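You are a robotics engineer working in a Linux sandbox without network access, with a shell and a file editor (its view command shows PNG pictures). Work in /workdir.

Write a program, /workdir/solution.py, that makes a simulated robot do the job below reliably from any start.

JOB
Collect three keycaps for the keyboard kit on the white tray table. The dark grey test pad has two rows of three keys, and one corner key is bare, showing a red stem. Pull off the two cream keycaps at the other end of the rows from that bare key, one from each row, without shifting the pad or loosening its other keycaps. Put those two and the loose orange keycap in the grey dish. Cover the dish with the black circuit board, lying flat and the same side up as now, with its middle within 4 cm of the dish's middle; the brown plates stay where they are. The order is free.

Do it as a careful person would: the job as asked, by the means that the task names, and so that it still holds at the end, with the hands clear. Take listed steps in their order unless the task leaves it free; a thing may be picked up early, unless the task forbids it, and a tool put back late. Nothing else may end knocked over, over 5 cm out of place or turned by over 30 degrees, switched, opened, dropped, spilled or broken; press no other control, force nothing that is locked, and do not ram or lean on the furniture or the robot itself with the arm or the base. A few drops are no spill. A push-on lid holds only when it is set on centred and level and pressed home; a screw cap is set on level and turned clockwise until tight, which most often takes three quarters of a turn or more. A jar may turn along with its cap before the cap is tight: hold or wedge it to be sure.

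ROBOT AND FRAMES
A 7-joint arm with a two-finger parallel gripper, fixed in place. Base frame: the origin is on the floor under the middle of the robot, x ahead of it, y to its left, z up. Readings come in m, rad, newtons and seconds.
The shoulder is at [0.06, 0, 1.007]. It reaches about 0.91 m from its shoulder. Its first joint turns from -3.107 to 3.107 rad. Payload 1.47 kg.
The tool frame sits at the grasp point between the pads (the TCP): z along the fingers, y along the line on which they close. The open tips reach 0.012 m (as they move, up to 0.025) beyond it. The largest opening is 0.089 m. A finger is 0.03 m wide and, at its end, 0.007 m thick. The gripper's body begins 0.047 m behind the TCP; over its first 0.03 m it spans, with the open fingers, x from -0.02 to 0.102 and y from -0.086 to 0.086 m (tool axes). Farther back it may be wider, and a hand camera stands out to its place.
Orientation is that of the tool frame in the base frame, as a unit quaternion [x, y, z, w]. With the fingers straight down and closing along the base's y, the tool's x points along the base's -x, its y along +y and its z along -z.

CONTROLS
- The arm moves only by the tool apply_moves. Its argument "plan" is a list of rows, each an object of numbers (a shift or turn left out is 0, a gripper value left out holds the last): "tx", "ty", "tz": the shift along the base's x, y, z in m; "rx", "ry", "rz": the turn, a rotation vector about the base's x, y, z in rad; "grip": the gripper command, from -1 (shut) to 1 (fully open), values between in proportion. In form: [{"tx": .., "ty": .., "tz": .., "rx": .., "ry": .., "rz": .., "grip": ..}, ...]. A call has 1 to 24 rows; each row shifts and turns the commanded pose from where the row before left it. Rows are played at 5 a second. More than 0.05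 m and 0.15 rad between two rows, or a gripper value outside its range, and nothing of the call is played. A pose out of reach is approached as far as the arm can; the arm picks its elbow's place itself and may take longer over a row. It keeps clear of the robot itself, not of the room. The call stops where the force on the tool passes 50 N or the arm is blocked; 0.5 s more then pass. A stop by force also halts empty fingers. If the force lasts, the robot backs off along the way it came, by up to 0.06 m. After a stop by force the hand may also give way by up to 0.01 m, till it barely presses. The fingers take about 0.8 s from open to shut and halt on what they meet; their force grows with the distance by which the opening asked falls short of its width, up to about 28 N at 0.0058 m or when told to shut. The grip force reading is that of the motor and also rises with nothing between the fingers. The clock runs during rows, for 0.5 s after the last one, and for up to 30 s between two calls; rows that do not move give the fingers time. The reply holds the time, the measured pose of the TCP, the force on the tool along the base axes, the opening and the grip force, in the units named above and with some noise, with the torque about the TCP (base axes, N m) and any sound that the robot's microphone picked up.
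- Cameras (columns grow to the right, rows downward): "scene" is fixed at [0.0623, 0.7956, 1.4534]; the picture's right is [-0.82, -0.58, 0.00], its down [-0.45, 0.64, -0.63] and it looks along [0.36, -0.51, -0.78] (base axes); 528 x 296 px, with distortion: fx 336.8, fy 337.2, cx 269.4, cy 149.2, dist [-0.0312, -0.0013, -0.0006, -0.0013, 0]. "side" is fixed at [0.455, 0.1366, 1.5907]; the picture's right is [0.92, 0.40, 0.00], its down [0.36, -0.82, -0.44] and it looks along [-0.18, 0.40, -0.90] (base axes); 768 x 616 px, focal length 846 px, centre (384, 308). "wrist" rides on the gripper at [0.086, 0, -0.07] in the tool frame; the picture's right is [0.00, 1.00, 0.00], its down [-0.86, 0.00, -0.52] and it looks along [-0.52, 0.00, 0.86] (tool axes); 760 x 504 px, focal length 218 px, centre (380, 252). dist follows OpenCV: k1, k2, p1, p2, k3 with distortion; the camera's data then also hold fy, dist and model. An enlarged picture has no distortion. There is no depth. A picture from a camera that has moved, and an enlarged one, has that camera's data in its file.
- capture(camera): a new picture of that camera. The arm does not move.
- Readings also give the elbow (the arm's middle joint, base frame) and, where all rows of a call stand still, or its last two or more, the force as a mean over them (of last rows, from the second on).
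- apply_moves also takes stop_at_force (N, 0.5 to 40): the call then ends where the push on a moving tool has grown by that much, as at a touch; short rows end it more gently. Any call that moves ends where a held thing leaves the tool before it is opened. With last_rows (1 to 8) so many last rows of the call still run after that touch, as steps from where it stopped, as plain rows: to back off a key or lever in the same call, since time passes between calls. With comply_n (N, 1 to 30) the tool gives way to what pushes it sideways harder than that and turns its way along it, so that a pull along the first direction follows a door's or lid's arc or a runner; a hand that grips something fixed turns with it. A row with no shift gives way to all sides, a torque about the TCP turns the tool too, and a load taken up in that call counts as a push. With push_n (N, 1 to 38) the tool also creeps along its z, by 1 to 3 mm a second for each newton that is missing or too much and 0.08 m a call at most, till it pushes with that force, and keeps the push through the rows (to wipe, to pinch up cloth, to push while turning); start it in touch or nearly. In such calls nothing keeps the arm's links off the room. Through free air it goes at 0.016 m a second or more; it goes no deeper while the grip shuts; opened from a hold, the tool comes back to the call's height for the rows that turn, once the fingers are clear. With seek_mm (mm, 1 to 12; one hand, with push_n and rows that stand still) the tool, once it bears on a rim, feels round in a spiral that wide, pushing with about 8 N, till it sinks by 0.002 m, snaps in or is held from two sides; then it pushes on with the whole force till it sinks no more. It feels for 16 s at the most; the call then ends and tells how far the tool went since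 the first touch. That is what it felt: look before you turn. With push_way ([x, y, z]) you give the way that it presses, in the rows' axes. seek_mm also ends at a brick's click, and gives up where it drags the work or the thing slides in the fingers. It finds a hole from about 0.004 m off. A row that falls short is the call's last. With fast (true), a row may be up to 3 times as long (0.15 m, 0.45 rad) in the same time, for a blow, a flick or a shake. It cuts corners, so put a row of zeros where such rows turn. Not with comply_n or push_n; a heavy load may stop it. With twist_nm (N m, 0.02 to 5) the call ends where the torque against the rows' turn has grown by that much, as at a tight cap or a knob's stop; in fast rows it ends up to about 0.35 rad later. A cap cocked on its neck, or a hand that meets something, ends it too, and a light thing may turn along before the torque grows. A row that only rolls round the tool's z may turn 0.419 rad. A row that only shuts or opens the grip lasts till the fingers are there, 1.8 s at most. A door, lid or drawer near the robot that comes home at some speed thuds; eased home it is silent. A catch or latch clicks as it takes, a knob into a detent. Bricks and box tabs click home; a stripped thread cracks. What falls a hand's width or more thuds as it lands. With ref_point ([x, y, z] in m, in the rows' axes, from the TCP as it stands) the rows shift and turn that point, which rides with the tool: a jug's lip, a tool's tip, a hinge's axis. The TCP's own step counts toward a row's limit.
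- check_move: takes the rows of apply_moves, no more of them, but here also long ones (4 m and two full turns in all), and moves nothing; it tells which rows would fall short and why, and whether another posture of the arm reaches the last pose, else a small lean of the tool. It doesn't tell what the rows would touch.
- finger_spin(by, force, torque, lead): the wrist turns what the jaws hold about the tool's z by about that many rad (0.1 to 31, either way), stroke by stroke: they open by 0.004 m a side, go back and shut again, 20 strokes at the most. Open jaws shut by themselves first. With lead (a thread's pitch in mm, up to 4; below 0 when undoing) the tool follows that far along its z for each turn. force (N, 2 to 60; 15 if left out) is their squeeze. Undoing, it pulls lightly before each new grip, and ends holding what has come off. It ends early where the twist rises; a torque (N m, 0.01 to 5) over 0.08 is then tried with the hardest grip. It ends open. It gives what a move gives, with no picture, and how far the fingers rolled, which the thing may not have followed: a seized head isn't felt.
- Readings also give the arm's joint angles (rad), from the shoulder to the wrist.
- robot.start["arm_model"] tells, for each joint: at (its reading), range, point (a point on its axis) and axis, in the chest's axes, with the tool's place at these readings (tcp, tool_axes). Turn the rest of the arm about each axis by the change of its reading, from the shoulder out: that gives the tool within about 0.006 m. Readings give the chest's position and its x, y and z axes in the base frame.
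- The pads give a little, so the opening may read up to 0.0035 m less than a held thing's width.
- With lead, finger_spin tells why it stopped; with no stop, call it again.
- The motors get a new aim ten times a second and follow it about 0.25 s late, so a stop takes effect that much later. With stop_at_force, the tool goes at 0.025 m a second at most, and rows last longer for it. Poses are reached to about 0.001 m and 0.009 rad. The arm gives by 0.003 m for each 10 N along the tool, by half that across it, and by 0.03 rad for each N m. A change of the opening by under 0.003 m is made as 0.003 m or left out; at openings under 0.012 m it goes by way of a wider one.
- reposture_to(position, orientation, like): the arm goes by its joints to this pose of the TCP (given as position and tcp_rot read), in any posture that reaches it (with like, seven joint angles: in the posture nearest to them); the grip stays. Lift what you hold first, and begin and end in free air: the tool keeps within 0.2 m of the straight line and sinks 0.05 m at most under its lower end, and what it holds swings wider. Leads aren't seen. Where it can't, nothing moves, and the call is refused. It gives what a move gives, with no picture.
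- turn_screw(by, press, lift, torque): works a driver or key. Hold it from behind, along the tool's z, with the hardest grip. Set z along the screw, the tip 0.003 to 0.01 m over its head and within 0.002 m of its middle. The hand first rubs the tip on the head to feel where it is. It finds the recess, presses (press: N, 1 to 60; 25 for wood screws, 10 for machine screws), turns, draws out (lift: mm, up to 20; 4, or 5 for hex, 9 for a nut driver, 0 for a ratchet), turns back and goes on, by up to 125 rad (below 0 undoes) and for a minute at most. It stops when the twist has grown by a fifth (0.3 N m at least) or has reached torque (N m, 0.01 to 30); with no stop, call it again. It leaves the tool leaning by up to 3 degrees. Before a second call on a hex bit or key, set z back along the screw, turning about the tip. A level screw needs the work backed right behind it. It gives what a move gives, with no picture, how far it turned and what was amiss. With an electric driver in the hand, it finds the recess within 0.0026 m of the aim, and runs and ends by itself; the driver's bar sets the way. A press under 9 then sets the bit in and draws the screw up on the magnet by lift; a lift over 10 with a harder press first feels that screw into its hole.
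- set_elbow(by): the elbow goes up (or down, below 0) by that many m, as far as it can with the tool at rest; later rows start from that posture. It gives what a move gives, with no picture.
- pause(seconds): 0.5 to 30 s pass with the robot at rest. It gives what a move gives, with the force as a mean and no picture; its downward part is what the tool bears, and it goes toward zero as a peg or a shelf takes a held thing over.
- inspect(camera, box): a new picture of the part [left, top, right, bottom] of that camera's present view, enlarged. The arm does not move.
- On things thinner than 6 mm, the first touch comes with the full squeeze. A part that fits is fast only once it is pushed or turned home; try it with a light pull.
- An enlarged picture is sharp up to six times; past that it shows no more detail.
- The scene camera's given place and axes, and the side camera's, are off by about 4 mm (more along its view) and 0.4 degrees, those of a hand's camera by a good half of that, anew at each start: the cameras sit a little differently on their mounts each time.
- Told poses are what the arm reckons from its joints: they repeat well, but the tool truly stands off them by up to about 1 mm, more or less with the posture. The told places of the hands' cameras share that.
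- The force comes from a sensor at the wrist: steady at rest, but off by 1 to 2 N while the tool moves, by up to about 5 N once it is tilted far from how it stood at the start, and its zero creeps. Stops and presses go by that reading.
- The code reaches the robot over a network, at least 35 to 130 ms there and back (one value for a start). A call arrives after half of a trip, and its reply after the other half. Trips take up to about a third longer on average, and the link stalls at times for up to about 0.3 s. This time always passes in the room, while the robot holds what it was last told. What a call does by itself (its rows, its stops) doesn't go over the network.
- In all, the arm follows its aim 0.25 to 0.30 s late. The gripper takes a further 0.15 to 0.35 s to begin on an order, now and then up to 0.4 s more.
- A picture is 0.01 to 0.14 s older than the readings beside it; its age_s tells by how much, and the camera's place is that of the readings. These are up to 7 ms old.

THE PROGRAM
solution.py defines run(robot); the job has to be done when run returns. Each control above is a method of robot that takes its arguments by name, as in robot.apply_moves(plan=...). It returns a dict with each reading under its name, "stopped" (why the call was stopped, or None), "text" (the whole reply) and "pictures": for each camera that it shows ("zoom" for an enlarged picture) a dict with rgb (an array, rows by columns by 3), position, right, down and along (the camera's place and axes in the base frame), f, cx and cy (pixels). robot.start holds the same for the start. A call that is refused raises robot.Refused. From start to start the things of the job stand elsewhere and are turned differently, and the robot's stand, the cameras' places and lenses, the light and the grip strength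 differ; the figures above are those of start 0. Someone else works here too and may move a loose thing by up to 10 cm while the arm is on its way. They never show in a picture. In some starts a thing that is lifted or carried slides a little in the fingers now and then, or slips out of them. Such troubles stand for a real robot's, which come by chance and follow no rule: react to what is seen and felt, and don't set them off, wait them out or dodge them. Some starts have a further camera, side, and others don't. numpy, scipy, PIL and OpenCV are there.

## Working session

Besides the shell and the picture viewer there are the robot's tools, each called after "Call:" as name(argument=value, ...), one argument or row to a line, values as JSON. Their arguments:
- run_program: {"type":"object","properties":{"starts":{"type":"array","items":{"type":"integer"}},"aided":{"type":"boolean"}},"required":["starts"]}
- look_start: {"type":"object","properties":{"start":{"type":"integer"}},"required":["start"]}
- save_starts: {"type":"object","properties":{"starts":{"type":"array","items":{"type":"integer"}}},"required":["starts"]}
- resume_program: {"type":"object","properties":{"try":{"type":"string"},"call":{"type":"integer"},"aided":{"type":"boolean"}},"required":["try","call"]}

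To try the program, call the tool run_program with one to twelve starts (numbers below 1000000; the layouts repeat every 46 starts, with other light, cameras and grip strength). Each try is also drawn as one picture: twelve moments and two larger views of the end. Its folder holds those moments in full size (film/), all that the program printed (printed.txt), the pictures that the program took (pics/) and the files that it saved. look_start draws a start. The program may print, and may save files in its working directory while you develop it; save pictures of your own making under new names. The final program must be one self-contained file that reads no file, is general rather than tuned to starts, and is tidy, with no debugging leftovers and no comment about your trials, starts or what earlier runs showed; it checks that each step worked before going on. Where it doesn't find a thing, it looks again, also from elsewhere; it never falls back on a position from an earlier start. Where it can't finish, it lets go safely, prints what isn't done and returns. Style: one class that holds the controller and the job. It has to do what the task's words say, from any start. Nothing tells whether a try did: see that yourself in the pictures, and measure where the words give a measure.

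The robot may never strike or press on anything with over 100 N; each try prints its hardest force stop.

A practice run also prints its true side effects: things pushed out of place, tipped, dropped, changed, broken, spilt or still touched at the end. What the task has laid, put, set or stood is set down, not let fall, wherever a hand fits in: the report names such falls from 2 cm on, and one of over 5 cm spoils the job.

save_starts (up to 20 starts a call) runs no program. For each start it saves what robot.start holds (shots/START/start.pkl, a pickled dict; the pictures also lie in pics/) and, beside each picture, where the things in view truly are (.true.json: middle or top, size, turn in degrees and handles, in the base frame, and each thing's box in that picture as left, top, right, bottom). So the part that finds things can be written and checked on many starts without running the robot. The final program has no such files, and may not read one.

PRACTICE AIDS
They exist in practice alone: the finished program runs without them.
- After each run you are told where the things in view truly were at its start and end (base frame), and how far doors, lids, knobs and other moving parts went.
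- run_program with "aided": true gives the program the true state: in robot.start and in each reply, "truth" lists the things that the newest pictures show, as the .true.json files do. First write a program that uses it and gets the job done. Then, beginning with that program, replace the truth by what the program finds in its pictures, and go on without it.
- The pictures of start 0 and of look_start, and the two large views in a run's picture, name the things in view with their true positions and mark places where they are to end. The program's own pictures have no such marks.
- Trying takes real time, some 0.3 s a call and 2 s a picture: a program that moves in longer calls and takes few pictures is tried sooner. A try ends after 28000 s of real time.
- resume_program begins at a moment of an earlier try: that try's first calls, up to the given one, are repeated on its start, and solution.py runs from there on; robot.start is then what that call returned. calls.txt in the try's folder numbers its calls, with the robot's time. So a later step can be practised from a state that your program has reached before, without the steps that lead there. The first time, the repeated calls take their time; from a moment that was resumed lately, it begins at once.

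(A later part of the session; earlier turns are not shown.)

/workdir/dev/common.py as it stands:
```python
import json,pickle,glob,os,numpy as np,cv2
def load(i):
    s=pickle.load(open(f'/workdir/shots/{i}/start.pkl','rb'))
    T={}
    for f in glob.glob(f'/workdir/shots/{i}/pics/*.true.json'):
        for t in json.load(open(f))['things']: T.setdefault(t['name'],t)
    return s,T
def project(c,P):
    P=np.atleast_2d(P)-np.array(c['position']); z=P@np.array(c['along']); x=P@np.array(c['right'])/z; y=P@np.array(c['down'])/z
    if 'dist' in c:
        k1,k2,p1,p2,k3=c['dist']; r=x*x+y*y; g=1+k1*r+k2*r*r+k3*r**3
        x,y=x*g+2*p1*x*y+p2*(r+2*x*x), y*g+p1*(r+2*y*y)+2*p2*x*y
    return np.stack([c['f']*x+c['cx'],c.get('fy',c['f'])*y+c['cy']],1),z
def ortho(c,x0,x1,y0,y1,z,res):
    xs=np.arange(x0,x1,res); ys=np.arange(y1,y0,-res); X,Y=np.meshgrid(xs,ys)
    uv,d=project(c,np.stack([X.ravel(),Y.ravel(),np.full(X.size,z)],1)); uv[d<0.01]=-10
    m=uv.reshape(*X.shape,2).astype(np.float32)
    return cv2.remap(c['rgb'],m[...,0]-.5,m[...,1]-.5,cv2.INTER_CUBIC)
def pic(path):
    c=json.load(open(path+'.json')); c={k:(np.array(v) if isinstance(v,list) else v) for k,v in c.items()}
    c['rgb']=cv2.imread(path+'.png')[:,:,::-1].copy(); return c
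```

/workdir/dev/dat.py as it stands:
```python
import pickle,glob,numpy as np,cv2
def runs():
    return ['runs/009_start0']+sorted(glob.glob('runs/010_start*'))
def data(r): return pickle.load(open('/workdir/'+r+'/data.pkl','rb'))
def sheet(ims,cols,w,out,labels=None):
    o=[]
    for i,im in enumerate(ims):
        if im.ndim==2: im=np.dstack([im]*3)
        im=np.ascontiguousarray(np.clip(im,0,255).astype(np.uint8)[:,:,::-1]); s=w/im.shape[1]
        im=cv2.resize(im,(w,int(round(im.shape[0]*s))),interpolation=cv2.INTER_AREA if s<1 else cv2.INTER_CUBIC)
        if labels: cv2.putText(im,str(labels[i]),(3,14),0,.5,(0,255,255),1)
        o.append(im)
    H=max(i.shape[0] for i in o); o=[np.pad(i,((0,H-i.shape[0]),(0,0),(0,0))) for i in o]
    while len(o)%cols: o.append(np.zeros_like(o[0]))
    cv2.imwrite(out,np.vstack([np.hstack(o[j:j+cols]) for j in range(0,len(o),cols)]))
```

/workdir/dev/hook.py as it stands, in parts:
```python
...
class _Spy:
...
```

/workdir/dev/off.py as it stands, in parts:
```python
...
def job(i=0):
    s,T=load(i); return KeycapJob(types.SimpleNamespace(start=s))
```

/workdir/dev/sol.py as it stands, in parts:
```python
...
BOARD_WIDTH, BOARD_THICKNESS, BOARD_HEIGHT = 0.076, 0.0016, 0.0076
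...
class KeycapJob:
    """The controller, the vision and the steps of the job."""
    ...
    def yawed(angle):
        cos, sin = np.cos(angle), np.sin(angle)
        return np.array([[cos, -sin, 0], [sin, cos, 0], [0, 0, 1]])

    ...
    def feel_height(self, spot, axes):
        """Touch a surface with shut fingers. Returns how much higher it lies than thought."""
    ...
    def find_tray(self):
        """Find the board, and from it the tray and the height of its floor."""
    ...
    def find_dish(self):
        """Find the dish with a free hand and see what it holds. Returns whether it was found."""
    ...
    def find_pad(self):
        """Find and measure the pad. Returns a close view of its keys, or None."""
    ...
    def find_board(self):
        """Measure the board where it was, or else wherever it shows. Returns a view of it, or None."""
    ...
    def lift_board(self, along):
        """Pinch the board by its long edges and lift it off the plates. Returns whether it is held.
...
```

```bash
cd /workdir; sed -n 1081,1450p dev/sol.py; cat dev/hook.py; cat dev/build.sh
```

```text
                cost = (effort + 400 * abs(offset) + 5000 * max(0.003 - room, 0)
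                        + 100 * max(0.01 - min(room, beside_dish), 0) + 8 * (beside_dish < 0.003)
                        + 5000 * max(self.overreach(place + 0.02 * UP), 0))
                cost += sum(20 for spot, heading in failed if np.linalg.norm((spot - place)[:2]) < 0.005
                            and abs(self.wrap(heading - yaw, np.pi)) < 0.3)
                if cost < best[0]:
                    best = (cost, place, axes, opening)
        return best[1:]

    def pick_cap(self, near, failed):
        """Pick up the loose cap near a place. Returns whether it hangs in the fingers."""
        self.set_opening(0.06)
        view = self.view_from_above(near, 0.07, 0.05, ahead=0.06)
        cap = self.measure_cap(view, near, 0.012)
        if cap is None or not self.lies_astray(cap[0]):
            failed.append((near, np.nan))
            return False
        self.fit_tray(view)
        place, axes, opening = self.plan_grasp(cap, failed)
        if self.make_room(place + self.finger_prints(opening) @ axes.T, 0.003):
            return False
        arrived = self.travel(self.lifted(place, self.carry_height() + 0.03), self.tool(axes))
        again = self.measure_cap(self.look(cap[0], 0.045), cap[0], 0.006)
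        failed.append((place, self.yaw_of(axes)))
        if not arrived or again is None:
            return False
        place = place + axes[:, 1] * ((again[0] - cap[0]) @ axes[:, 1])
        self.set_opening(opening)
        if not self.move(place + (0.018 + self.tip_reach(opening)) * UP, self.tool(axes), 0.01, 0.0007, guarded=True):
            return False
        if self.touch_down(place - CAP_HEIGHT / 2 * UP) > 0.0065:
            return False
        self.play([self.row(0.0005 * UP)])
        self.set_opening(max(opening - 0.018, 0.003))
        if not self.holding:
            self.set_opening(opening)
            return False
        self.move(self.lifted(self.position, self.carry_height() + self.tip_reach(self.opening)), step=0.008)
        return self.holding

    def plan_release(self, opening):
        """A free place in the dish and the tool's axes for letting go there."""
        middle, frame = self.dish
        caps = [cap[0] for cap in self.caps_in_dish()]
        footprint = np.vstack([self.finger_prints(opening), self.finger_prints(0)])
        best = (np.inf,)
        for quarter in range(4):
            axes = frame @ self.yawed(quarter * np.pi / 2)
            effort = self.wrist_turn(middle, self.yaw_of(axes))[1]
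            for spot in self.grid(np.zeros(3), 0.036, 0.003).reshape(-1, 3):
                place = middle + frame @ spot
                room = self.clearance(place + footprint @ axes.T, self.level + DISH_FLOOR, caps).min()
                cost = (effort + 2000 * max(0.009 - room, 0) + 5000 * max(self.overreach(place + 0.03 * UP), 0)
                        - (0 if caps else 60 * np.linalg.norm(spot)))
                if cost < best[0] and self.box_distance(place, self.dish, DISH_HALF) < -0.015:
                    best = (cost, place, axes)
        return best[1:]

    def carry(self, place, axes):
        """Take a held cap to above a place, low unless the pad's cord and plug are in the way."""
        height = self.carry_height()
        if self.pad:
            lead = self.pad[0] + self.pad[1] @ LEAD_MIDDLE, self.pad[1]
            if self.box_distance(np.linspace(self.position, place, 30), lead, LEAD_HALF).min() < 0.015:
                height = max(height, self.level + LEAD_HEIGHT + 0.006)
        height += self.tip_reach(self.opening)
        self.move(self.lifted(self.position, height), step=0.01)
        return self.holding and self.move(self.lifted(place, height), self.tool(axes), step=0.025)

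    def put_in_dish(self):
        """Carry the held cap to the dish and set it down. Returns whether it was still held there."""
        release = self.opening + 0.007
        for _ in range(5):
            arrived = self.carry(*self.plan_release(release))
            if not self.holding:
                return False
            drift = self.track_dish(self.views_of_dish())
            if drift is None:
                self.move(self.position, self.tool(self.yawed(self.heading + np.pi)))
                drift = self.track_dish([self.look()])
            if arrived and drift is not None and drift < 0.006:
                break
        self.touch_down(self.lifted(self.position, self.level + DISH_FLOOR), doubt=0.008)
        if not self.holding:
            return False
        self.set_opening(release)
        self.move(self.position + 0.03 * UP, step=0.01)
        return True

    def tip_cap_over(self, cap, attempt):
        """Push over a cap that stands on its side in the dish, where it would prop up the board."""
        centre, turn = cap
        others = [other[0] for other in self.caps_in_dish() if np.linalg.norm(other[0] - centre) > 0.001]
        floor, lean = self.level + DISH_FLOOR, np.arctan2(turn[1, 2], turn[0, 2]) - np.pi / 2

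        def cost(angle):
            room = self.clearance(centre + 0.012 * self.yawed(lean + angle)[:, 1], floor, others)
            return 500 * max(0.008 - room, 0) + 3 * abs(np.sin(angle)) - (-1) ** attempt * np.cos(angle)

        axes = self.yawed(lean + min(np.radians(np.arange(0, 360, 30)), key=cost))
        sweep = np.vstack([centre + distance * axes[:, 1] + self.finger_prints(0) @ axes.T for distance in (-0.017, -0.002)])
        height = 0.0115 if self.clearance(sweep, floor).min() > 0.001 else DISH_HEIGHT - DISH_FLOOR + 0.001
        start = self.lifted(centre - 0.017 * axes[:, 1], floor + height + self.tip_reach(0))
        self.set_opening(0)
        if (self.travel(start + 0.012 * UP, self.tool(self.easiest(start, axes)))
                and self.move(start, step=0.002, tolerance=0.0007, guarded=True)):
            self.feel(axes[:, 1], 0.015, 0.002)
        self.move(self.position + 0.03 * UP, step=0.01)

    # ----------------------------------------------------------------- the board

    def measure_board(self):
        """Measure the board's whole pose from two sides. Returns the last view, or None if unsure."""
        middle, yaw = self.board[0], self.yaw_of(self.board[1])
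        axes = self.easiest(middle, self.yawed(yaw))
        views = []
        for side in sorted((1, -1), key=lambda side: side * axes[:, 1] @ (middle - self.position)):
            place = middle + 0.02 * axes[:, 0] + side * 0.04 * axes[:, 1] + 0.12 * UP
            self.travel(self.within_reach(place), self.tool(axes))
            views.append(self.look(middle, 0.135))
        whole, views = views[1], [self.beside_dish(view) for view in views]
        fits = []
        for view in views:
            score, pose = self.spot_board(view, middle, 0.04, 0.002, self.level + np.array([0.006, 0.013, 0.02]),
                                          yaw + np.radians(np.arange(-30, 31, 2)))
            for _ in range(3):
                agreement, pose = self.fit_board(views, pose, may_tilt=True)
            brownness = (np.median(self.orangeness(self.sample(whole, self.grid(pose[0], 0.02, 0.002))[0]))
                         - np.median(self.orangeness(whole["rgb"].astype(np.float32))))
            fits.append((agreement * (score > 0.5 and brownness < 0.25), pose))
        agreement, pose = max(fits, key=lambda fit: fit[0])
        if agreement < 0.6:
            return None
        self.board = pose
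        return whole

    def find_board(self):
        """Measure the board where it was, or else wherever it shows. Returns a view of it, or None."""
        view = self.measure_board()
        for wide in () if view else self.surveys():
            score, pose = self.spot_board(self.beside_dish(wide), self.tray[0], 0.2, 0.003,
                                          self.level + np.array([0.005, 0.018]))
            if score > 0.55:
                self.board = pose
            view = self.measure_board()
            if view:
                break
        return view

    def track_plates(self, view):
        """Follow the plates, which the fingers and the board drag a little."""
        view, (middle, axes) = self.masked(self.beside_dish(view), self.board_body(self.board)), self.plates
        score, pose = self.match_outline(view, PLATES_OUTLINE, self.lifted(middle, self.level + PLATES_HEIGHT), 0.02,
                                         0.001, self.yaw_of(axes) + np.radians(np.arange(-10, 11)), 2, 1, 0.3)
        if score > 0.6:
            self.plates = pose

    def edge_overhangs(self, along):
        """Whether a finger finds room to go down beside the board's stepped edge."""
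        middle, axes = self.board
        edge = middle + np.array([(along + x, BOARD_WIDTH / 2, 0) for x in (-0.015, 0, 0.015)]) @ axes.T
        ledge = self.box_distance(edge + 0.007 * axes[:, 1], self.plates, PLATES_HALF).min() < -0.001
        return edge[:, 2].min() > self.level + (PLATES_HEIGHT + 0.006 if ledge else 0.005)

    def drag_board(self):
        """Slide the board back into place on the plates under two lightly pressed fingertips."""
        middle, axes = self.board
        across = np.clip((self.plates[0] - middle) @ axes[:, 1], -0.02, 0.03)
        level = self.yawed(self.yaw_of(axes))
        turn = self.wrap(self.yaw_of(self.plates[1]) - self.yaw_of(axes), np.pi)
        spot = middle + across * axes[:, 1] + FINGER_WIDTH / 2 * abs(axes[2, 1]) * UP
        goal = self.plates[0] + self.yawed(turn) @ level @ (0, across + 0.01, 0)
        self.set_opening(0.05)
        if not self.travel(spot + (0.015 + self.tip_reach(0.05)) * UP,
                           self.tool(self.easiest(spot, level @ self.yawed(np.pi / 2)))):
            return
        if self.feel(-UP, 0.021, 0.001, 2.0):
            shift = self.lifted(goal - spot)
            count = min(int(np.linalg.norm(shift) / 0.003 + abs(turn) / 0.05) + 1, 21)
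            self.play([self.row()] * 3 + [self.row(shift / count, turn / count * UP)] * count, push_n=1.3)
            self.board = middle + shift, self.yawed(turn) @ level

    def lift_board(self, along):
        """Pinch the board by its long edges and lift it off the plates. Returns whether it is held.

        The hand leans a little: one finger comes down on the ledge that the plates leave along the
        straight edge, the other passes the plates and takes the stepped edge with its whole face.
        """
        middle, axes = self.board
        if self.tilt_of(axes) < np.radians(2):
            axes = self.yawed(self.yaw_of(axes))
        lengthwise, across, normal = axes.T
        spot, lean = middle + along * lengthwise, np.radians(2)
        if middle[2] < self.level + DISH_HEIGHT - 0.004 and self.make_room(
                spot + 0.003 * across + self.finger_prints(FULL_OPENING) @ axes.T, 0.004):
            return False
        rotation = self.tool(self.easiest(spot, axes))
        self.set_opening(0.06)
        if not self.travel(spot + (0.025 + self.tip_reach(0.06)) * normal, rotation):
            return False
        view = self.look()
        agreement, pose = self.fit_board([self.beside_dish(view)], (middle, axes))
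        if agreement < 0.6 or np.linalg.norm((pose[0] - middle)[:2]) > 0.004:
            return False
        self.track_dish([view])
        self.move(spot + (0.008 + self.tip_reach(0.06)) * normal, rotation, step=0.01)
        error = self.touch_down(spot, normal)
        self.play([self.row(0.004 * normal)])
        if abs(error) > 0.0045:
            return False
        middle, spot = middle + error * normal, spot + error * normal
        rotation = Rotation.from_rotvec(-lean * lengthwise) * rotation
        tips = spot + 0.003 * across - (0.0006 + FULL_OPENING / 2 * np.tan(lean)) * normal
        self.set_opening(FULL_OPENING)
        self.move(tips + 0.005 * normal - self.tip_reach(FULL_OPENING) * rotation.apply(UP), rotation, 0.003, 0.0006)
        if self.feel(-normal, (self.tips - tips) @ normal, 0.0008):
            return False
        self.set_opening(BOARD_WIDTH - 0.008)
        if not self.holds_board():
            self.set_opening(FULL_OPENING)
            return False
        middle = middle + ((self.tips - middle) @ across) * across
        self.grasp = self.rotation.inv().apply(middle - self.position), self.rotation.inv().as_matrix() @ axes
        rise = max(self.level + DISH_HEIGHT + 0.008 - self.tips[2], 0.006)
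        self.play([self.row(rise * part * UP) for part in (0.15, 0.25, 0.3, 0.3)])
        return self.holds_board()

    def holds_board(self):
        return abs(self.opening - BOARD_WIDTH) < 0.003

    def held_board(self):
        return self.position + self.rotation.apply(self.grasp[0]), self.rotation.as_matrix() @ self.grasp[1]

    def plan_cover(self, axes):
        """Where to grip a board along its length, where to lay its middle, and how it is turned there."""
        middle, frame = self.dish
        frame = frame @ self.yawed(np.pi * (frame[:, 0] @ axes[:, 0] < 0))
        height = self.level + DISH_HEIGHT + 0.025
        points = self.lifted(self.along_outline(BOARD_OUTLINE, 0.01)[0])

        def cost(choice):
            along, shift = choice
            place = middle + shift * frame[:, 0]
            room = self.clearance(place + points @ frame.T, self.level + DISH_HEIGHT, []).min()
            return (abs(along - 0.003) + abs(shift) + 10 * max(0.004 - room, 0)
                    + 20 * max(self.overreach(self.lifted(place + along * frame[:, 0], height)), 0))

        grips = np.arange(-0.045, 0.036, 0.004) if self.grasp is None else [-self.grasp[0] @ self.grasp[1][:, 0]]
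        along, shift = min(((along, shift) for along in grips for shift in np.arange(-0.021, 0.022, 0.003)), key=cost)
        return along, middle + shift * frame[:, 0] - 0.005 * frame[:, 1], frame

    def carry_board(self, place, frame):
        """Move the held board, level and just above the rim. Returns whether it is still held."""
        rotation = Rotation.from_matrix(frame @ self.grasp[1].T)
        height = self.level + DISH_HEIGHT + 0.008 + self.tip_reach(self.opening)
        self.move(self.lifted(self.position, height), step=0.005)
        if self.holds_board():
            self.move(self.lifted(place - rotation.apply(self.grasp[0]), height), rotation, step=0.02)
        self.board = self.held_board()
        return self.holds_board()

    def lay_board(self):
        """Set the held board down on the dish; if the dish is not under it, back on the plates."""
        home = self.board
        for attempt in range(3):
            self.board = self.held_board()
            self.track_dish(self.views_of_dish())
            if not self.carry_board(*self.plan_cover(self.board[1])[1:]):
                return
            if attempt or self.dish_shows_under_board():
                self.feel(-UP, self.held_board()[0][2] - self.level - DISH_HEIGHT + 0.004, 0.0012)
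                if not self.holds_board():
                    return
                if self.met_something(self.reading["stopped"]):
                    break
            if not self.carry_board(home[0], self.yawed(self.yaw_of(home[1]))):
                return
        else:
            self.feel(-UP, self.held_board()[0][2] - self.level, 0.0015)
        self.board = self.held_board()
        self.set_opening(BOARD_WIDTH + 0.006)

    def dish_is_covered(self):
        middle, axes = self.board
        return (np.linalg.norm((middle - self.dish[0])[:2]) < 0.035 and self.tilt_of(axes) < np.radians(5)
                and abs(middle[2] - self.dish[0][2] - BOARD_THICKNESS) < 0.005)

    # ------------------------------------------------------------------- the job

    def deliver(self, held):
        """Put a held cap in the dish and look at the dish; note where a cap may have got away."""
        if not (held and self.put_in_dish()):
            self.losses.append(self.tips)
        return self.find_dish()

    def collect_cream_caps(self):
        """Take the end caps off the pad. Returns whether both stems are bare."""
        keys_tried, failed, squeezes = [], [], 0
        for _ in range(14):
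            view = self.find_pad()
            if view is None:
                return False
            self.capped = self.capped_ends(view)
            if not self.capped:
                return True
            strays = self.losses and self.spot_caps(view, self.pad_point(END_KEYS.mean(0)), 0.03, self.lies_astray)
            if strays and len(failed) < 3:
                self.deliver(self.pick_cap(strays[0][1], failed))
            elif self.loose_caps < 2 and squeezes < 3:
                self.loosen_caps()
                squeezes += 1
            else:
                keys_tried.append(self.choose_key(keys_tried))
                self.deliver(self.pull_cap(keys_tried[-1], len(self.capped) == 2))
                squeezes = 0
        return False

    def stray_sightings(self):
        """Places outside the dish that may hold a cap: the orange one, then any that got away."""
        for view in self.surveys():
            place = self.spot_orange(view)
            if place is not None:
                if self.lies_astray(place):
                    yield place
                break
        middle, axes = self.tray
        places = [middle + axes @ (x, y, 0) for x in (-0.09, 0.09) for y in (-0.15, 0, 0.15)]
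        places.sort(key=lambda place: np.linalg.norm(place - self.dish[0]))
        for near in self.losses[:-3:-1] + places:
            for turn in (0, np.pi):
                view = self.view_from_above(self.lifted(near, self.level), 0.15, 0.12, self.yawed(self.heading + turn))
                yield from (cap[1] for cap in self.spot_caps(view, near, 0.105, self.lies_astray))

    def collect_loose_caps(self):
        """Put every loose cap in the dish. Returns whether it then holds three."""
        failed = []
        for _ in range(10):
            if len(self.in_dish) >= 3:
                return True
            near = next((place for place in self.stray_sightings() if sum(
                np.linalg.norm((spot - place)[:2]) < 0.015 for spot, _ in failed) < 4), None)
            if near is None or not self.deliver(self.pick_cap(near, failed)):
                return False
        return len(self.in_dish) >= 3

    def settle_caps(self):
        for attempt in range(4):
            standing = [cap for cap in self.caps_in_dish() if abs(cap[1][2, 2]) < 0.8]
            if not standing:
                break
            self.tip_cap_over(standing[0], attempt // 2)
            self.find_dish()

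    def cover_dish(self):
        """Lay the board on the dish. Returns whether it is then seen to lie there."""
        for attempt in range(9):
            self.grasp = None
            view = self.find_board()
            if view is None:
                return False
            if attempt:
                self.track_dish([view], 0.03)
                if self.dish_is_covered():
                    return True
                self.track_plates(view)
            along = self.plan_cover(self.board[1])[0]
            if not self.edge_overhangs(along):
                self.drag_board()
            elif self.lift_board(along):
                self.lay_board()


# ======================= practice-only logging =======================
import time as _time, traceback as _tb
_LOG = open("log.txt", "w")
def _fmt(v):
    if isinstance(v, dict): return "view" if "rgb" in v else str(list(v))
    if isinstance(v, Rotation): return "R(%.0f,tilt %.1f)" % (np.degrees(KeycapJob.yaw_of((v*FINGERS_DOWN.inv()).as_matrix())), np.degrees(KeycapJob.tilt_of((v*FINGERS_DOWN.inv()).as_matrix())))
    if isinstance(v, np.ndarray):
        if v.shape == (3, 3): return "A(%.1f,tilt %.1f)" % (np.degrees(KeycapJob.yaw_of(v)), np.degrees(KeycapJob.tilt_of(v)))
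        return str(np.round(v, 4).tolist()) if v.size < 8 else "arr%s" % (v.shape,)
    if isinstance(v, (tuple, list)): return "(" + ",".join(_fmt(x) for x in v[:8]) + ")"
    if isinstance(v, (float, np.floating)): return "%.4f" % v
    return str(v)[:40]
class _Spy:
    WATCH = ("orange keycap", "grey test dish", "black circuit board", "six-key test pad", "keycap one", "keycap four", "keycap two", "keycap five", "brown stepped plate")
    def __init__(s, robot):
        s._r = robot; s.start = dict(robot.start)
        if "wrist" not in (s.start.get("pictures") or {}): s.start["pictures"] = {c: robot.capture(camera=c)["pictures"][c] for c in ("wrist", "scene")}
        s.start.setdefault("chest position", [0, 0, 1.0069])
        s.Refused = robot.Refused; s.n = 0; s.T = {}; s.see(robot.start)
    def see(s, o):
        for t in o.get("truth", []) or []:
            if t["name"] in s.WATCH and "centre" in t and not ("plate" in t["name"] and t["centre"][2] < 0.7425):
                v = (t["centre"], t.get("yaw"), t.get("tilt")); old = s.T.get(t["name"])
                if old is None or np.abs(np.subtract(old[0], v[0])).max() > 0.0011 or abs((old[2] or 0)-(v[2] or 0)) > 1:
                    print("      TRUTH", t["name"], v, file=_LOG); s.T[t["name"]] = v
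    def __getattr__(s, name):
        f = getattr(s._r, name)
        def call(**kw):
            o = f(**kw); s.n += 1
            if "position" in o:
                print("    #%d %s%s t%.0f p%s F%s M%s w%.4f g%.0f j7 %.2f%s%s" % (s.n, name[:5], len(kw.get("plan", [])) or "", o["clock"], o["position"], o.get("mean force", o["ft_force"]), o["wrist_torque"], o["gripper_width"], o["gripper_force"], o["joint angles"][6],
                      " STOP " + o["stopped"][:60] if o["stopped"] else "", "".join(" SOUND %s" % v for k, v in o.items() if "sound" in k or "heard" in k)), file=_LOG, flush=True)
            else: print("    #%d %s %s" % (s.n, name, kw), file=_LOG, flush=True)
            s.see(o); return o
        return call
_STORY = []; _SHORT = dict(loosen_caps="loosen", pull_cap="pull", pick_cap="pick", put_in_dish="put", plan_nudge="nudge", tip_cap_over="tip", lift_board="lift", lay_board="lay", drag_board="drag", measure_pad="pad")
def _trace(name):
    f = getattr(KeycapJob, name)
    def g(self, *a, **k):
        r = f(self, *a, **k); print("%s -> %s" % (name, _fmt(r if name not in ("track_plates", "measure_board") else self.plates if name == "track_plates" else (r, self.board))), file=_LOG, flush=True)
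        if name in _SHORT: _STORY.append(_SHORT[name] + ("" if r is None else "-" if r is False else "+"))
        return r
    setattr(KeycapJob, name, g)
for _n in """spot_pad fit_pad measure_pad capped_ends track_pad choose_key loosen_caps lower_to_keys pinch_cap draw_cap_off pull_cap spot_orange spot_caps measure_cap plan_grasp pick_cap plan_release
 put_in_dish track_dish touch_down measure_board lift_board plan_cover lay_board carry_board dish_is_covered find_tray find_dish plan_nudge tip_cap_over carry drag_board edge_overhangs track_plates dish_shows_under_board""".split():
    if hasattr(KeycapJob, _n): _trace(_n)
def run(robot):
    job = KeycapJob(_Spy(robot))
    try: globals().get("_main", KeycapJob.run)(job)
    except Exception: print("".join(l for l in _tb.format_exc().splitlines(True) if "solution.py" in l or not l.startswith(" ")))
    print(" ".join(_STORY)); print("t=%.0f calls=%d level=%.4f" % (job.reading["clock"], job.robot.n, job.level or 0))
#!/bin/sh
# usage: build.sh [extra.py]  -> solution.py with logging
cd /workdir; cat dev/sol.py dev/hook.py $1 > solution.py; python3 -m py_compile solution.py && echo built
```

```bash
cd /workdir; sed -n 1425,1490p dev/sol.py; cat dev/x3.py; cat dev/lg.sh; cat dev/off.py; ls runs | tail -30
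```

```text
    def settle_caps(self):
        for attempt in range(4):
            standing = [cap for cap in self.caps_in_dish() if abs(cap[1][2, 2]) < 0.8]
            if not standing:
                break
            self.tip_cap_over(standing[0], attempt // 2)
            self.find_dish()

    def cover_dish(self):
        """Lay the board on the dish. Returns whether it is then seen to lie there."""
        for attempt in range(9):
            self.grasp = None
            view = self.find_board()
            if view is None:
                return False
            if attempt:
                self.track_dish([view], 0.03)
                if self.dish_is_covered():
                    return True
                self.track_plates(view)
            along = self.plan_cover(self.board[1])[0]
            if not self.edge_overhangs(along):
                self.drag_board()
            elif self.lift_board(along):
                self.lay_board()
            self.move(self.position + 0.025 * UP, step=0.005)
        return False

    def work(self):
        """Do the steps of the job. Returns what is left undone, or None."""
        if not self.find_tray():
            return "the tray with the circuit board was not found"
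        if self.find_pad() is None:
            return "the test pad was not found"
        if self.find_board() is None:
            return "the circuit board was not found"
        self.plates = self.board
        self.level = self.board[0][2] + self.feel_height(*self.board) - BOARD_HEIGHT
        if not self.find_dish():
            return "the dish was not found"
        if not self.collect_cream_caps():
            return "the two cream keycaps are not both off the pad"
        if not self.collect_loose_caps():
            return "the dish does not hold all three keycaps"
        self.settle_caps()
        if not self.cover_dish():
            return "the board does not lie flat on the middle of the dish"
        return None

    def withdraw(self):
        if self.level is not None:
            self.move(self.within_reach(self.lifted(self.position, max(self.level + 0.2, self.position[2]))))

    def run(self):
        undone = self.work()
        self.withdraw()
        print(f"Not done: {undone}." if undone else "Done.")


def run(robot):
    KeycapJob(robot).run()

def tpose(job, name):
    c, yaw, tilt = job.robot.T[name]
    return np.array(c, float), job.yawed(np.radians(yaw))
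def trial(job, lean, press, gap=0.002, along=0.0, opening=0.084, ask=0.068):
    m, a = tpose(job, "black circuit board"); a = a @ job.yawed(np.pi); m[2] = 0.746
    lengthwise, across, normal = a.T
    rot = Rotation.from_rotvec(np.radians(lean) * lengthwise) * job.tool(job.easiest(m, a))
    closing = rot.apply([0, 1, 0]); closing *= np.sign(closing @ across)
    job.set_opening(opening)
    corner = m + along * lengthwise + (0.038 + gap) * across
    tips = corner - opening / 2 * closing
    job.move(tips + 0.02 * UP - job.tip_reach(opening) * rot.apply(UP), rot, 0.02, 0.002)
    job.move(tips + 0.004 * UP - job.tip_reach(opening) * rot.apply(UP), rot, 0.01, 0.0006)
    touched = job.feel(-UP, 0.008, 0.0007)
    err = job.tips[2] - tips[2]
    g = 2 * ask / FULL_OPENING - 1
    if press > 0: job.play([job.row()] * 6 + [{"grip": g}] + [job.row()] * 3, push_n=press)
    else: job.play([job.row(press / 1000 * UP), {"grip": g}, job.row()])
    w, f = job.opening, job.reading["ft_force"][2]
    z = None
    if w > 0.072:
        job.play([job.row(0.003 * UP)] * 4); z = job.robot.T["black circuit board"]; w2 = job.opening
        job.feel(-UP, 0.016, 0.001)
    if w <= 0.072: job.play([job.row(0.012 * UP)])
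    job.set_opening(0.086)
    job.move(job.position + 0.02 * UP)
    print("lean %s press %s: touch %s err %.1f w %.4f F %.1f lifted %s | board %s plates %s" % (lean, press, touched, err * 1000, w, f, z and (z[0][2], z[2], w2), job.robot.T["black circuit board"][:2], job.robot.T["brown stepped plate"][0][:2]))
def drag(job, y, shift, press):
    m, a = tpose(job, "black circuit board"); a = a @ job.yawed(np.pi); m[2] = 0.7476
    lengthwise, across, normal = a.T
    rot = job.tool(job.easiest(m, a))
    job.set_opening(0.0)
    tips = m + y * across
    job.move(tips + 0.02 * UP + job.tip_reach(0) * UP, rot, 0.02, 0.002)
    job.move(tips + 0.004 * UP + job.tip_reach(0) * UP, rot, 0.01, 0.001)
    job.feel(-UP, 0.008, 0.0007, force=2)
    job.play([job.row()] * 3 + [job.row(shift / 8 * across)] * 8, push_n=press)
    F = job.reading["ft_force"]
    job.play([job.row(0.012 * UP)])
    print("drag", shift, press, F, job.robot.T["black circuit board"][:2], job.robot.T["brown stepped plate"][0][:2])
def _main(job):
    job.level = 0.74
    trial(job, 2, -2, ask=0.074)
    trial(job, 2, -2, ask=0.074, along=-0.04)
    drag(job, 0.02, -0.012, 1.5)
    drag(job, 0.02, 0.012, 1.5)
    drag(job, 0.02, 0.012, 5)
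#!/bin/sh
# usage: lg.sh run [from_call to_call]  : compact log
r=/workdir/runs/$1; [ -d $r ] || r=$(ls -d /workdir/runs/$1* | tail -1)
if [ -z "$2" ]; then awk '/^    #/{n=$1; if ($0 ~ /SOUND|left the tool/) {s=$0; sub(/.*(SOUND|STOP)/,"",s); print "   " n " " substr(s,1,50)}; next} /^match_outline|^fit_outline/{next} {print n, $0}' $r/log.txt | cut -c1-170
else awk -v a=$2 -v b=$3 '/^    #/{n=substr($1,2)+0} n>=a && n<=b' $r/log.txt | sed 's/stopped in row/row/; s/the force on the tool changed by as much/touch/' | cut -c1-190; fi
import sys,time,types; sys.path.insert(0,'/workdir/dev')
from dat import *
from common import load,pic
from sol import *
np.set_printoptions(suppress=True,precision=4,linewidth=200)
def job(i=0):
    s,T=load(i); return KeycapJob(types.SimpleNamespace(start=s))
041_start12
041_start5
042_start10
042_start14
042_start3
043_start14
044_start10
044_start14
045_start14
046_start12
046_start14
046_start26
047_start14
048_start14
049_start14
050_start0
050_start26
050_start8
051_start0
051_start10
051_start26
051_start3
051_start41
051_start7
052_start0
052_start14
052_start2
052_start28
052_start3
052_start8
```

```bash
cd /workdir; ls runs/052_start3 runs/052_start3/film; ls runs/052_start3/pics | tail -30; sh dev/lg.sh 052_start3 | tail -90
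```

```text
runs/052_start3:
calls.txt
film
film.png
log.txt
pics
printed.txt
solution.py

runs/052_start3/film:
00_0s.png
01_28s.png
02_53s.png
03_79s.png
04_102s.png
05_128s.png
06_152s.png
07_192s.png
08_242s.png
09_306s.png
10_381s.png
11_462s.png
230_zoom.json
230_zoom.png
240_zoom.json
240_zoom.png
242_zoom.json
242_zoom.png
252_zoom.json
252_zoom.png
254_zoom.json
254_zoom.png
264_zoom.json
264_zoom.png
266_zoom.json
266_zoom.png
276_zoom.json
276_zoom.png
279_zoom.json
279_zoom.png
288_zoom.json
288_zoom.png
291_zoom.json
291_zoom.png
300_zoom.json
300_zoom.png
302_zoom.json
302_zoom.png
312_zoom.json
312_zoom.png
314_zoom.json
314_zoom.png
#161 put_in_dish -> True
#165 track_dish -> 0.0000
#165 spot_caps -> ((0.9773,[0.4522, 0.5718, 0.7484],A(0.0,tilt 180.0)),(0.8672,[0.4612, 0.5313, 0.7484],A(0.0,tilt 180.0)),(0.8299,[0.4762, 0.5673, 0.7484],A(0.0,tilt 180
#165 find_dish -> True
#169 measure_board -> (view,([0.3349, 0.5664, 0.7479],A(92.2,tilt 0.1)))
#169 plan_cover -> (0.0030,[0.4602, 0.5508, 0.7579],A(90.0,tilt 0.0))
#169 edge_overhangs -> True
#173 track_dish -> 0.0000
#176 touch_down -> -0.0003
#182       TRUTH black circuit board ([0.334, 0.569, 0.747], -91.0, 0)
#182       TRUTH brown stepped plate ([0.34, 0.567, 0.744], -91.0, 0)
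#183       TRUTH black circuit board ([0.332, 0.568, 0.764], -91.0, 1)
#183 lift_board -> True
#184 track_dish -> 0.0015
#184 plan_cover -> (0.0040,[0.4602, 0.5523, 0.7579],A(90.0,tilt 0.0))
#185       TRUTH black circuit board ([0.333, 0.568, 0.768], -91.0, 1)
#186       TRUTH black circuit board ([0.462, 0.555, 0.767], -93.0, 0)
#186 carry_board -> True
#187 dish_shows_under_board -> False
#188       TRUTH black circuit board ([0.336, 0.569, 0.769], -91.0, 0)
#188 carry_board -> True
#189 track_dish -> 0.0015
#189 plan_cover -> (0.0040,[0.4602, 0.5508, 0.7579],A(90.0,tilt 0.0))
   #190  stopped in row 5: the held thing left the tool; t
#190       TRUTH black circuit board ([0.378, 0.561, 0.754], -93.0, 10)
#190 carry_board -> False
#190 lay_board -> None
#196 measure_board -> (view,([0.3762, 0.56, 0.7538],A(89.7,tilt 10.5)))
#196 track_dish -> 0.0030
#196 dish_is_covered -> False
#196 track_plates -> ([0.3379, 0.5676, 0.7459],A(91.2,tilt 0.0))
#196 plan_cover -> (0.0030,[0.4572, 0.5508, 0.7579],A(90.0,tilt 0.0))
#196 edge_overhangs -> False
#201       TRUTH black circuit board ([0.371, 0.562, 0.753], -92.0, 9)
#201 drag_board -> None
#207 measure_board -> (view,([0.3689, 0.5623, 0.7535],A(90.1,tilt 8.7)))
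#207 track_dish -> 0.0017
#207 dish_is_covered -> False
#207 track_plates -> ([0.3369, 0.5696, 0.7459],A(91.2,tilt 0.0))
#207 plan_cover -> (0.0030,[0.4572, 0.5507, 0.7579],A(88.0,tilt 0.0))
#207 edge_overhangs -> False
#212       TRUTH black circuit board ([0.37, 0.562, 0.747], -92.0, 0)
#212 drag_board -> None
#218 measure_board -> (view,([0.3683, 0.5623, 0.7475],A(89.7,tilt 0.4)))
#218 track_dish -> 0.0065
#218 dish_is_covered -> False
#218 track_plates -> ([0.3369, 0.5696, 0.7459],A(91.2,tilt 0.0))
#218 plan_cover -> (0.0030,[0.4602, 0.551, 0.7579],A(92.0,tilt 0.0))
#218 edge_overhangs -> False
#223       TRUTH black circuit board ([0.346, 0.566, 0.747], -92.0, 0)
#223       TRUTH brown stepped plate ([0.326, 0.568, 0.744], -92.0, 0)
#223 drag_board -> None
#229 measure_board -> (view,([0.3448, 0.5667, 0.7473],A(89.8,tilt 0.7)))
#229 track_dish -> 0.0000
#229 dish_is_covered -> False
#229 track_plates -> ([0.3239, 0.5716, 0.7459],A(90.2,tilt 0.0))
#229 plan_cover -> (0.0030,[0.4602, 0.551, 0.7579],A(92.0,tilt 0.0))
#229 edge_overhangs -> False
#234       TRUTH black circuit board ([0.332, 0.568, 0.747], -95.0, 0)
#234       TRUTH brown stepped plate ([0.312, 0.571, 0.744], -94.0, 0)
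#234 drag_board -> None
#240 measure_board -> (view,([0.33, 0.5686, 0.7472],A(87.0,tilt 0.9)))
#240 track_dish -> 0.0032
#240 dish_is_covered -> False
#240 track_plates -> ([0.3239, 0.5716, 0.7459],A(90.2,tilt 0.0))
#240 plan_cover -> (0.0030,[0.4587, 0.5508, 0.7579],A(90.0,tilt 0.0))
#240 edge_overhangs -> False
#245 drag_board -> None
#251 measure_board -> (view,([0.3294, 0.5695, 0.7472],A(86.6,tilt 0.7)))
#251 track_dish -> 0.0015
#251 dish_is_covered -> False
#251 track_plates -> ([0.3239, 0.5716, 0.7459],A(90.2,tilt 0.0))
#251 plan_cover -> (0.0030,[0.4587, 0.5523, 0.7579],A(90.0,tilt 0.0))
#251 edge_overhangs -> False
#256       TRUTH black circuit board ([0.331, 0.57, 0.747], -96.0, 0)
#256 drag_board -> None
#262 measure_board -> (view,([0.3289, 0.5699, 0.7471],A(86.3,tilt 0.6)))
#262 track_dish -> 0.0039
#262 dish_is_covered -> False
#262 track_plates -> ([0.3239, 0.5716, 0.7459],A(90.2,tilt 0.0))
#262 plan_cover -> (0.0030,[0.4602, 0.551, 0.7579],A(92.0,tilt 0.0))
#262 edge_overhangs -> False
#267 drag_board -> None
#273 measure_board -> (view,([0.3287, 0.5701, 0.7475],A(86.3,tilt 0.8)))
#273 track_dish -> 0.0039
#273 dish_is_covered -> False
#273 track_plates -> ([0.3239, 0.5716, 0.7459],A(90.2,tilt 0.0))
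#273 plan_cover -> (0.0030,[0.4587, 0.5523, 0.7579],A(90.0,tilt 0.0))
#273 edge_overhangs -> False
#278 drag_board -> None
```

View /workdir/runs/052_start3/pics/220_zoom.png

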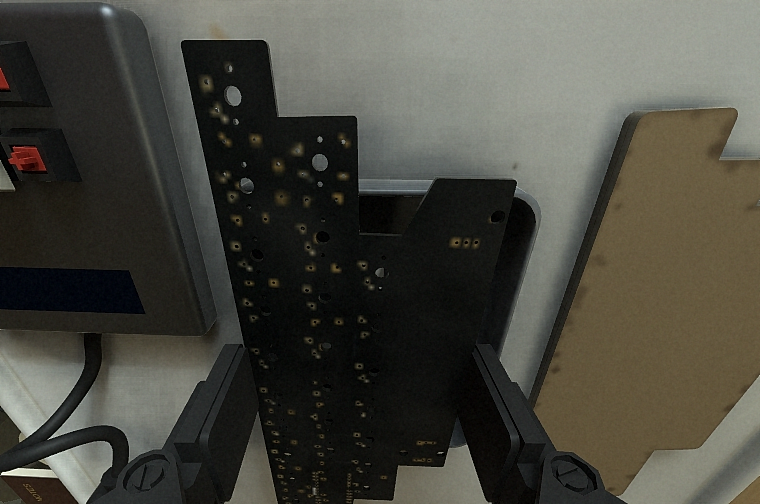

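```bash
cd /workdir/dev; cp sol.py sol_v6.py
python3 - <<'E'
s=open('hook.py').read()
s=s.replace('''        if name in _SHORT: _STORY''','''        _STATES[self.robot.n] = _pickle.dumps({k: v for k, v in self.__dict__.items() if k not in ("robot", "reading")})
        if name in _SHORT: _STORY''')
s=s.replace('import time as _time, traceback as _tb','import time as _time, traceback as _tb, pickle as _pickle, base64 as _b64\n_STATES = {}')
s=s.replace('''    job = KeycapJob(_Spy(robot))
''','''    job = KeycapJob(_Spy(robot))
    if "_STATE" in globals():
        job.robot.n = _STATE[0]; job.__dict__.update(_pickle.loads(_b64.b64decode(_STATE[1])))
''')
s=s.replace('''    print(" ".join(_STORY));''','''    _pickle.dump(_STATES, open("states.pkl", "wb"))
    print(" ".join(_STORY));''')
open('hook.py','w').write(s)
open('build.sh','w').write('''#!/bin/sh
# usage: build.sh [extra.py [run call]]  -> solution.py with logging (and the job's state at that call)
cd /workdir; cat dev/sol.py dev/hook.py $1 > solution.py
[ -n "$2" ] && python3 -c "
import pickle,base64,sys
S=pickle.load(open('runs/$2/states.pkl','rb')); n=max(k for k in S if k<=$3)
print('_STATE=(%d,%r)'%($3,base64.b64encode(S[n])))" >> solution.py
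python3 -m py_compile solution.py && echo built
''')
E
cat > x4.py <<'E'
def prelude(job):
    job.find_tray(); job.find_pad(); job.find_board(); job.plates = job.board
    job.level = job.board[0][2] + job.feel_height(*job.board) - BOARD_HEIGHT
    job.find_dish(); job.find_board(); job.lift_board(0.003)
    print("held at call", job.robot.n, job.board[0], job.dish[0])
_main = prelude
E
cat dat.py; python3 - <<'E'
import sys; sys.path.insert(0,'/workdir/dev')
from off import *
rows=[]
for i in range(46):
    s,T=load(i)
    try:
        b=T['black circuit board']; d=T['grey test dish']
    except Exception as e: print(i,list(T)[:3]); continue
    yaw=np.radians(b['yaw']); a=KeycapJob.yawed(yaw+np.pi)
    rel=(np.array(d['centre'])-np.array(b['centre']))@a
    rows.append((i,round(rel[0]*1000),round(rel[1]*1000),round((d['yaw']-b['yaw']+90)%180-90)))
print(rows)
E
```

```text
import pickle,glob,numpy as np,cv2
def runs():
    return ['runs/009_start0']+sorted(glob.glob('runs/010_start*'))
def data(r): return pickle.load(open('/workdir/'+r+'/data.pkl','rb'))
def sheet(ims,cols,w,out,labels=None):
    o=[]
    for i,im in enumerate(ims):
        if im.ndim==2: im=np.dstack([im]*3)
        im=np.ascontiguousarray(np.clip(im,0,255).astype(np.uint8)[:,:,::-1]); s=w/im.shape[1]
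        im=cv2.resize(im,(w,int(round(im.shape[0]*s))),interpolation=cv2.INTER_AREA if s<1 else cv2.INTER_CUBIC)
        if labels: cv2.putText(im,str(labels[i]),(3,14),0,.5,(0,255,255),1)
        o.append(im)
    H=max(i.shape[0] for i in o); o=[np.pad(i,((0,H-i.shape[0]),(0,0),(0,0))) for i in o]
    while len(o)%cols: o.append(np.zeros_like(o[0]))
    cv2.imwrite(out,np.vstack([np.hstack(o[j:j+cols]) for j in range(0,len(o),cols)]))
[(0, -14, -111, -3), (1, 59, -124, -1), (2, -18, -118, 0), (3, -18, -118, 0), (4, -18, -118, 0), (5, -18, -118, 0), (6, -18, -118, 0), (7, -18, -118, 0), (8, -18, -118, 0), (9, -18, -118, 0), (10, -18, -118, 0), (11, -18, -118, 0), (12, -18, -118, 0), (13, -18, -118, 0), (14, 64, -136, 2), (15, -18, -118, 0), (16, 59, -121, -3), (17, -18, -118, 0), (18, -18, -118, 0), (19, -18, -118, 0), (20, -18, -118, 0), (21, -18, -118, 0), (22, -18, -119, 0), (23, -18, -118, 0), (24, 9, -110, -2), (25, -18, -118, 0), (26, 33, -107, 0), (27, -18, -118, 0), (28, -18, -118, 0), (29, 47, -110, -2), (30, -18, -119, 0), (31, -4, -117, 4), (32, -18, -118, 0), (33, -18, -118, 0), (34, 46, -142, 0), (35, 63, -133, 1), (36, -18, -118, 0), (37, -18, -118, 0), (38, -18, -118, 0), (39, -18, -119, 0), (40, -18, -118, 0), (41, -18, -117, 0), (42, -18, -118, 0), (43, 36, -123, 1), (44, -18, -118, 0), (45, -18, -118, 0)]
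```

```bash
cd /workdir; sh dev/build.sh dev/x4.py
```

```text
built
```

Call:
run_program(
  starts=[4,34],
  aided=true,
)

```text
start 4: the program ran to its end; ended at 90 s after 60 calls; force stops 0; side effects: black board is still touched; picture: runs/053_start4/film.png
truly, at the start (base frame, m): keycap four middle [0.551, 0.415, 0.765], turned 0.0 degrees; test dish top [0.455, 0.5, 0.744], turned -90.0 degrees; keycap one middle [0.551, 0.434, 0.765], turned 0.0 degrees; orange keycap middle [0.473, 0.375, 0.744], turned -29.0 degrees; black circuit board middle [0.337, 0.518, 0.747], turned -90.0 degrees; grey test dish middle [0.455, 0.5, 0.749], turned -90.0 degrees; six-key test pad middle [0.57, 0.45, 0.751], turned 0.0 degrees; kitchen scale middle [0.07, 0.38, 0.749], turned -90.0 degrees; kitchen scale tare button middle [-0.016, 0.325, 0.759], slid to -0.0 (shut 0.0, open 0.002); brown stepped plate middle [0.336, 0.516, 0.744], turned -90.0 degrees; brown stepped plate middle [0.336, 0.516, 0.741], turned -90.0 degrees; black probe middle [0.057, 0.576, 0.745], turned 0.0 degrees; red probe middle [0.057, 0.621, 0.745], turned -1.0 degrees; audio jack middle [0.293, 0.657, 0.743], turned -97.0 degrees; reset switch middle [0.285, 0.665, 0.743], turned -114.0 degrees; narrow red and cream diode strip middle [0.334, 0.655, 0.742], turned -177.0 degrees
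truly, at the end (base frame, m): keycap four middle [0.551, 0.415, 0.765], turned 0.0 degrees; test dish top [0.455, 0.5, 0.744], turned -90.0 degrees; keycap one middle [0.551, 0.434, 0.765], turned 0.0 degrees; orange keycap middle [0.473, 0.375, 0.744], turned -29.0 degrees; black circuit board middle [0.335, 0.518, 0.765], turned -90.0 degrees; grey test dish middle [0.455, 0.5, 0.749], turned -90.0 degrees; six-key test pad middle [0.57, 0.45, 0.751], turned 0.0 degrees; brown stepped plate middle [0.341, 0.518, 0.744], turned -90.0 degrees; brown stepped plate middle [0.341, 0.518, 0.741], turned -90.0 degrees; narrow red and cream diode strip middle [0.334, 0.655, 0.742], turned -177.0 degrees; audio jack middle [0.293, 0.657, 0.743], turned -97.0 degrees; reset switch middle [0.285, 0.665, 0.743], turned -114.0 degrees; wide clear parts bag middle [0.336, 0.683, 0.743]; brass standoff middle [0.292, 0.679, 0.742], turned -85.0 degrees; short light strip middle [0.282, 0.682, 0.741], turned -89.0 degrees; 12-way socket strip middle [0.285, 0.687, 0.742], turned -89.0 degrees
truly, parts that move: kitchen scale tare button slides from 0 (shut) to 2 (open) mm: -0 at the start, -0 to -0 on the way, -0 at the end; test key six slides from 0 (shut) to 4 (open) mm: -0 at the start, -0 to -0 on the way, -0 at the end
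held at call 60 [0.33621813 0.51641724 0.74778964] [0.45599644 0.50061349 0.75808049]
pad+ lift+
t=90 calls=60 level=0.7401

start 34: the program ran to its end; ended at 87 s after 55 calls; force stops 0; side effects: none; picture: runs/053_start34/film.png
truly, at the start (base frame, m): keycap four middle [0.5, 0.392, 0.765], turned -10.0 degrees; test dish top [0.428, 0.564, 0.744], turned -90.0 degrees; keycap one middle [0.504, 0.411, 0.765], turned -10.0 degrees; orange keycap middle [0.352, 0.397, 0.744], turned -89.0 degrees; black circuit board middle [0.286, 0.518, 0.747], turned -90.0 degrees; grey test dish middle [0.428, 0.564, 0.749], turned -90.0 degrees; six-key test pad middle [0.525, 0.423, 0.751], turned -10.0 degrees; brown stepped plate middle [0.286, 0.516, 0.744], turned -90.0 degrees; brown stepped plate middle [0.286, 0.516, 0.741], turned -90.0 degrees; kitchen scale middle [0.02, 0.38, 0.749], turned -90.0 degrees; keycap five middle [0.519, 0.388, 0.765], turned -10.0 degrees; keycap two middle [0.522, 0.407, 0.765], turned -10.0 degrees; test key six middle [0.538, 0.385, 0.762], slid to -0.0 (shut 0.0, open 0.004); keycap three middle [0.541, 0.404, 0.765], turned -10.0 degrees; kitchen scale tare button middle [-0.066, 0.325, 0.759], slid to -0.0 (shut 0.0, open 0.002); six-key test pad cord middle [0.517, 0.513, 0.759]
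truly, at the end (base frame, m): keycap four middle [0.5, 0.392, 0.765], turned -10.0 degrees; test dish top [0.428, 0.564, 0.744], turned -90.0 degrees; keycap one middle [0.504, 0.411, 0.765], turned -10.0 degrees; orange keycap middle [0.352, 0.397, 0.744], turned -89.0 degrees; black circuit board middle [0.286, 0.518, 0.747], turned -90.0 degrees; grey test dish middle [0.428, 0.564, 0.749], turned -90.0 degrees; six-key test pad middle [0.525, 0.423, 0.751], turned -10.0 degrees; brown stepped plate middle [0.286, 0.516, 0.744], turned -90.0 degrees; brown stepped plate middle [0.286, 0.516, 0.741], turned -90.0 degrees; narrow red and cream diode strip middle [0.284, 0.655, 0.742], turned -177.0 degrees; audio jack middle [0.243, 0.657, 0.743], turned -97.0 degrees; reset switch middle [0.235, 0.665, 0.743], turned -114.0 degrees; wide clear parts bag middle [0.286, 0.683, 0.743]; 12-way socket strip middle [0.235, 0.687, 0.742], turned -89.0 degrees; 12-way socket strip middle [0.248, 0.692, 0.742], turned -83.0 degrees; 13-pin gold header middle [0.272, 0.696, 0.742], turned 6.0 degrees
truly, parts that move: test key six slides from 0 (shut) to 4 (open) mm: -0 at the start, -0 to -0 on the way, -0 at the end; kitchen scale tare button slides from 0 (shut) to 2 (open) mm: -0 at the start, -0 to -0 on the way, -0 at the end
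held at call 55 [0.28533329 0.51573304 0.75359204] [0.42886336 0.56323945 0.76420889]
pad+ lift-
t=87 calls=55 level=0.7462
```

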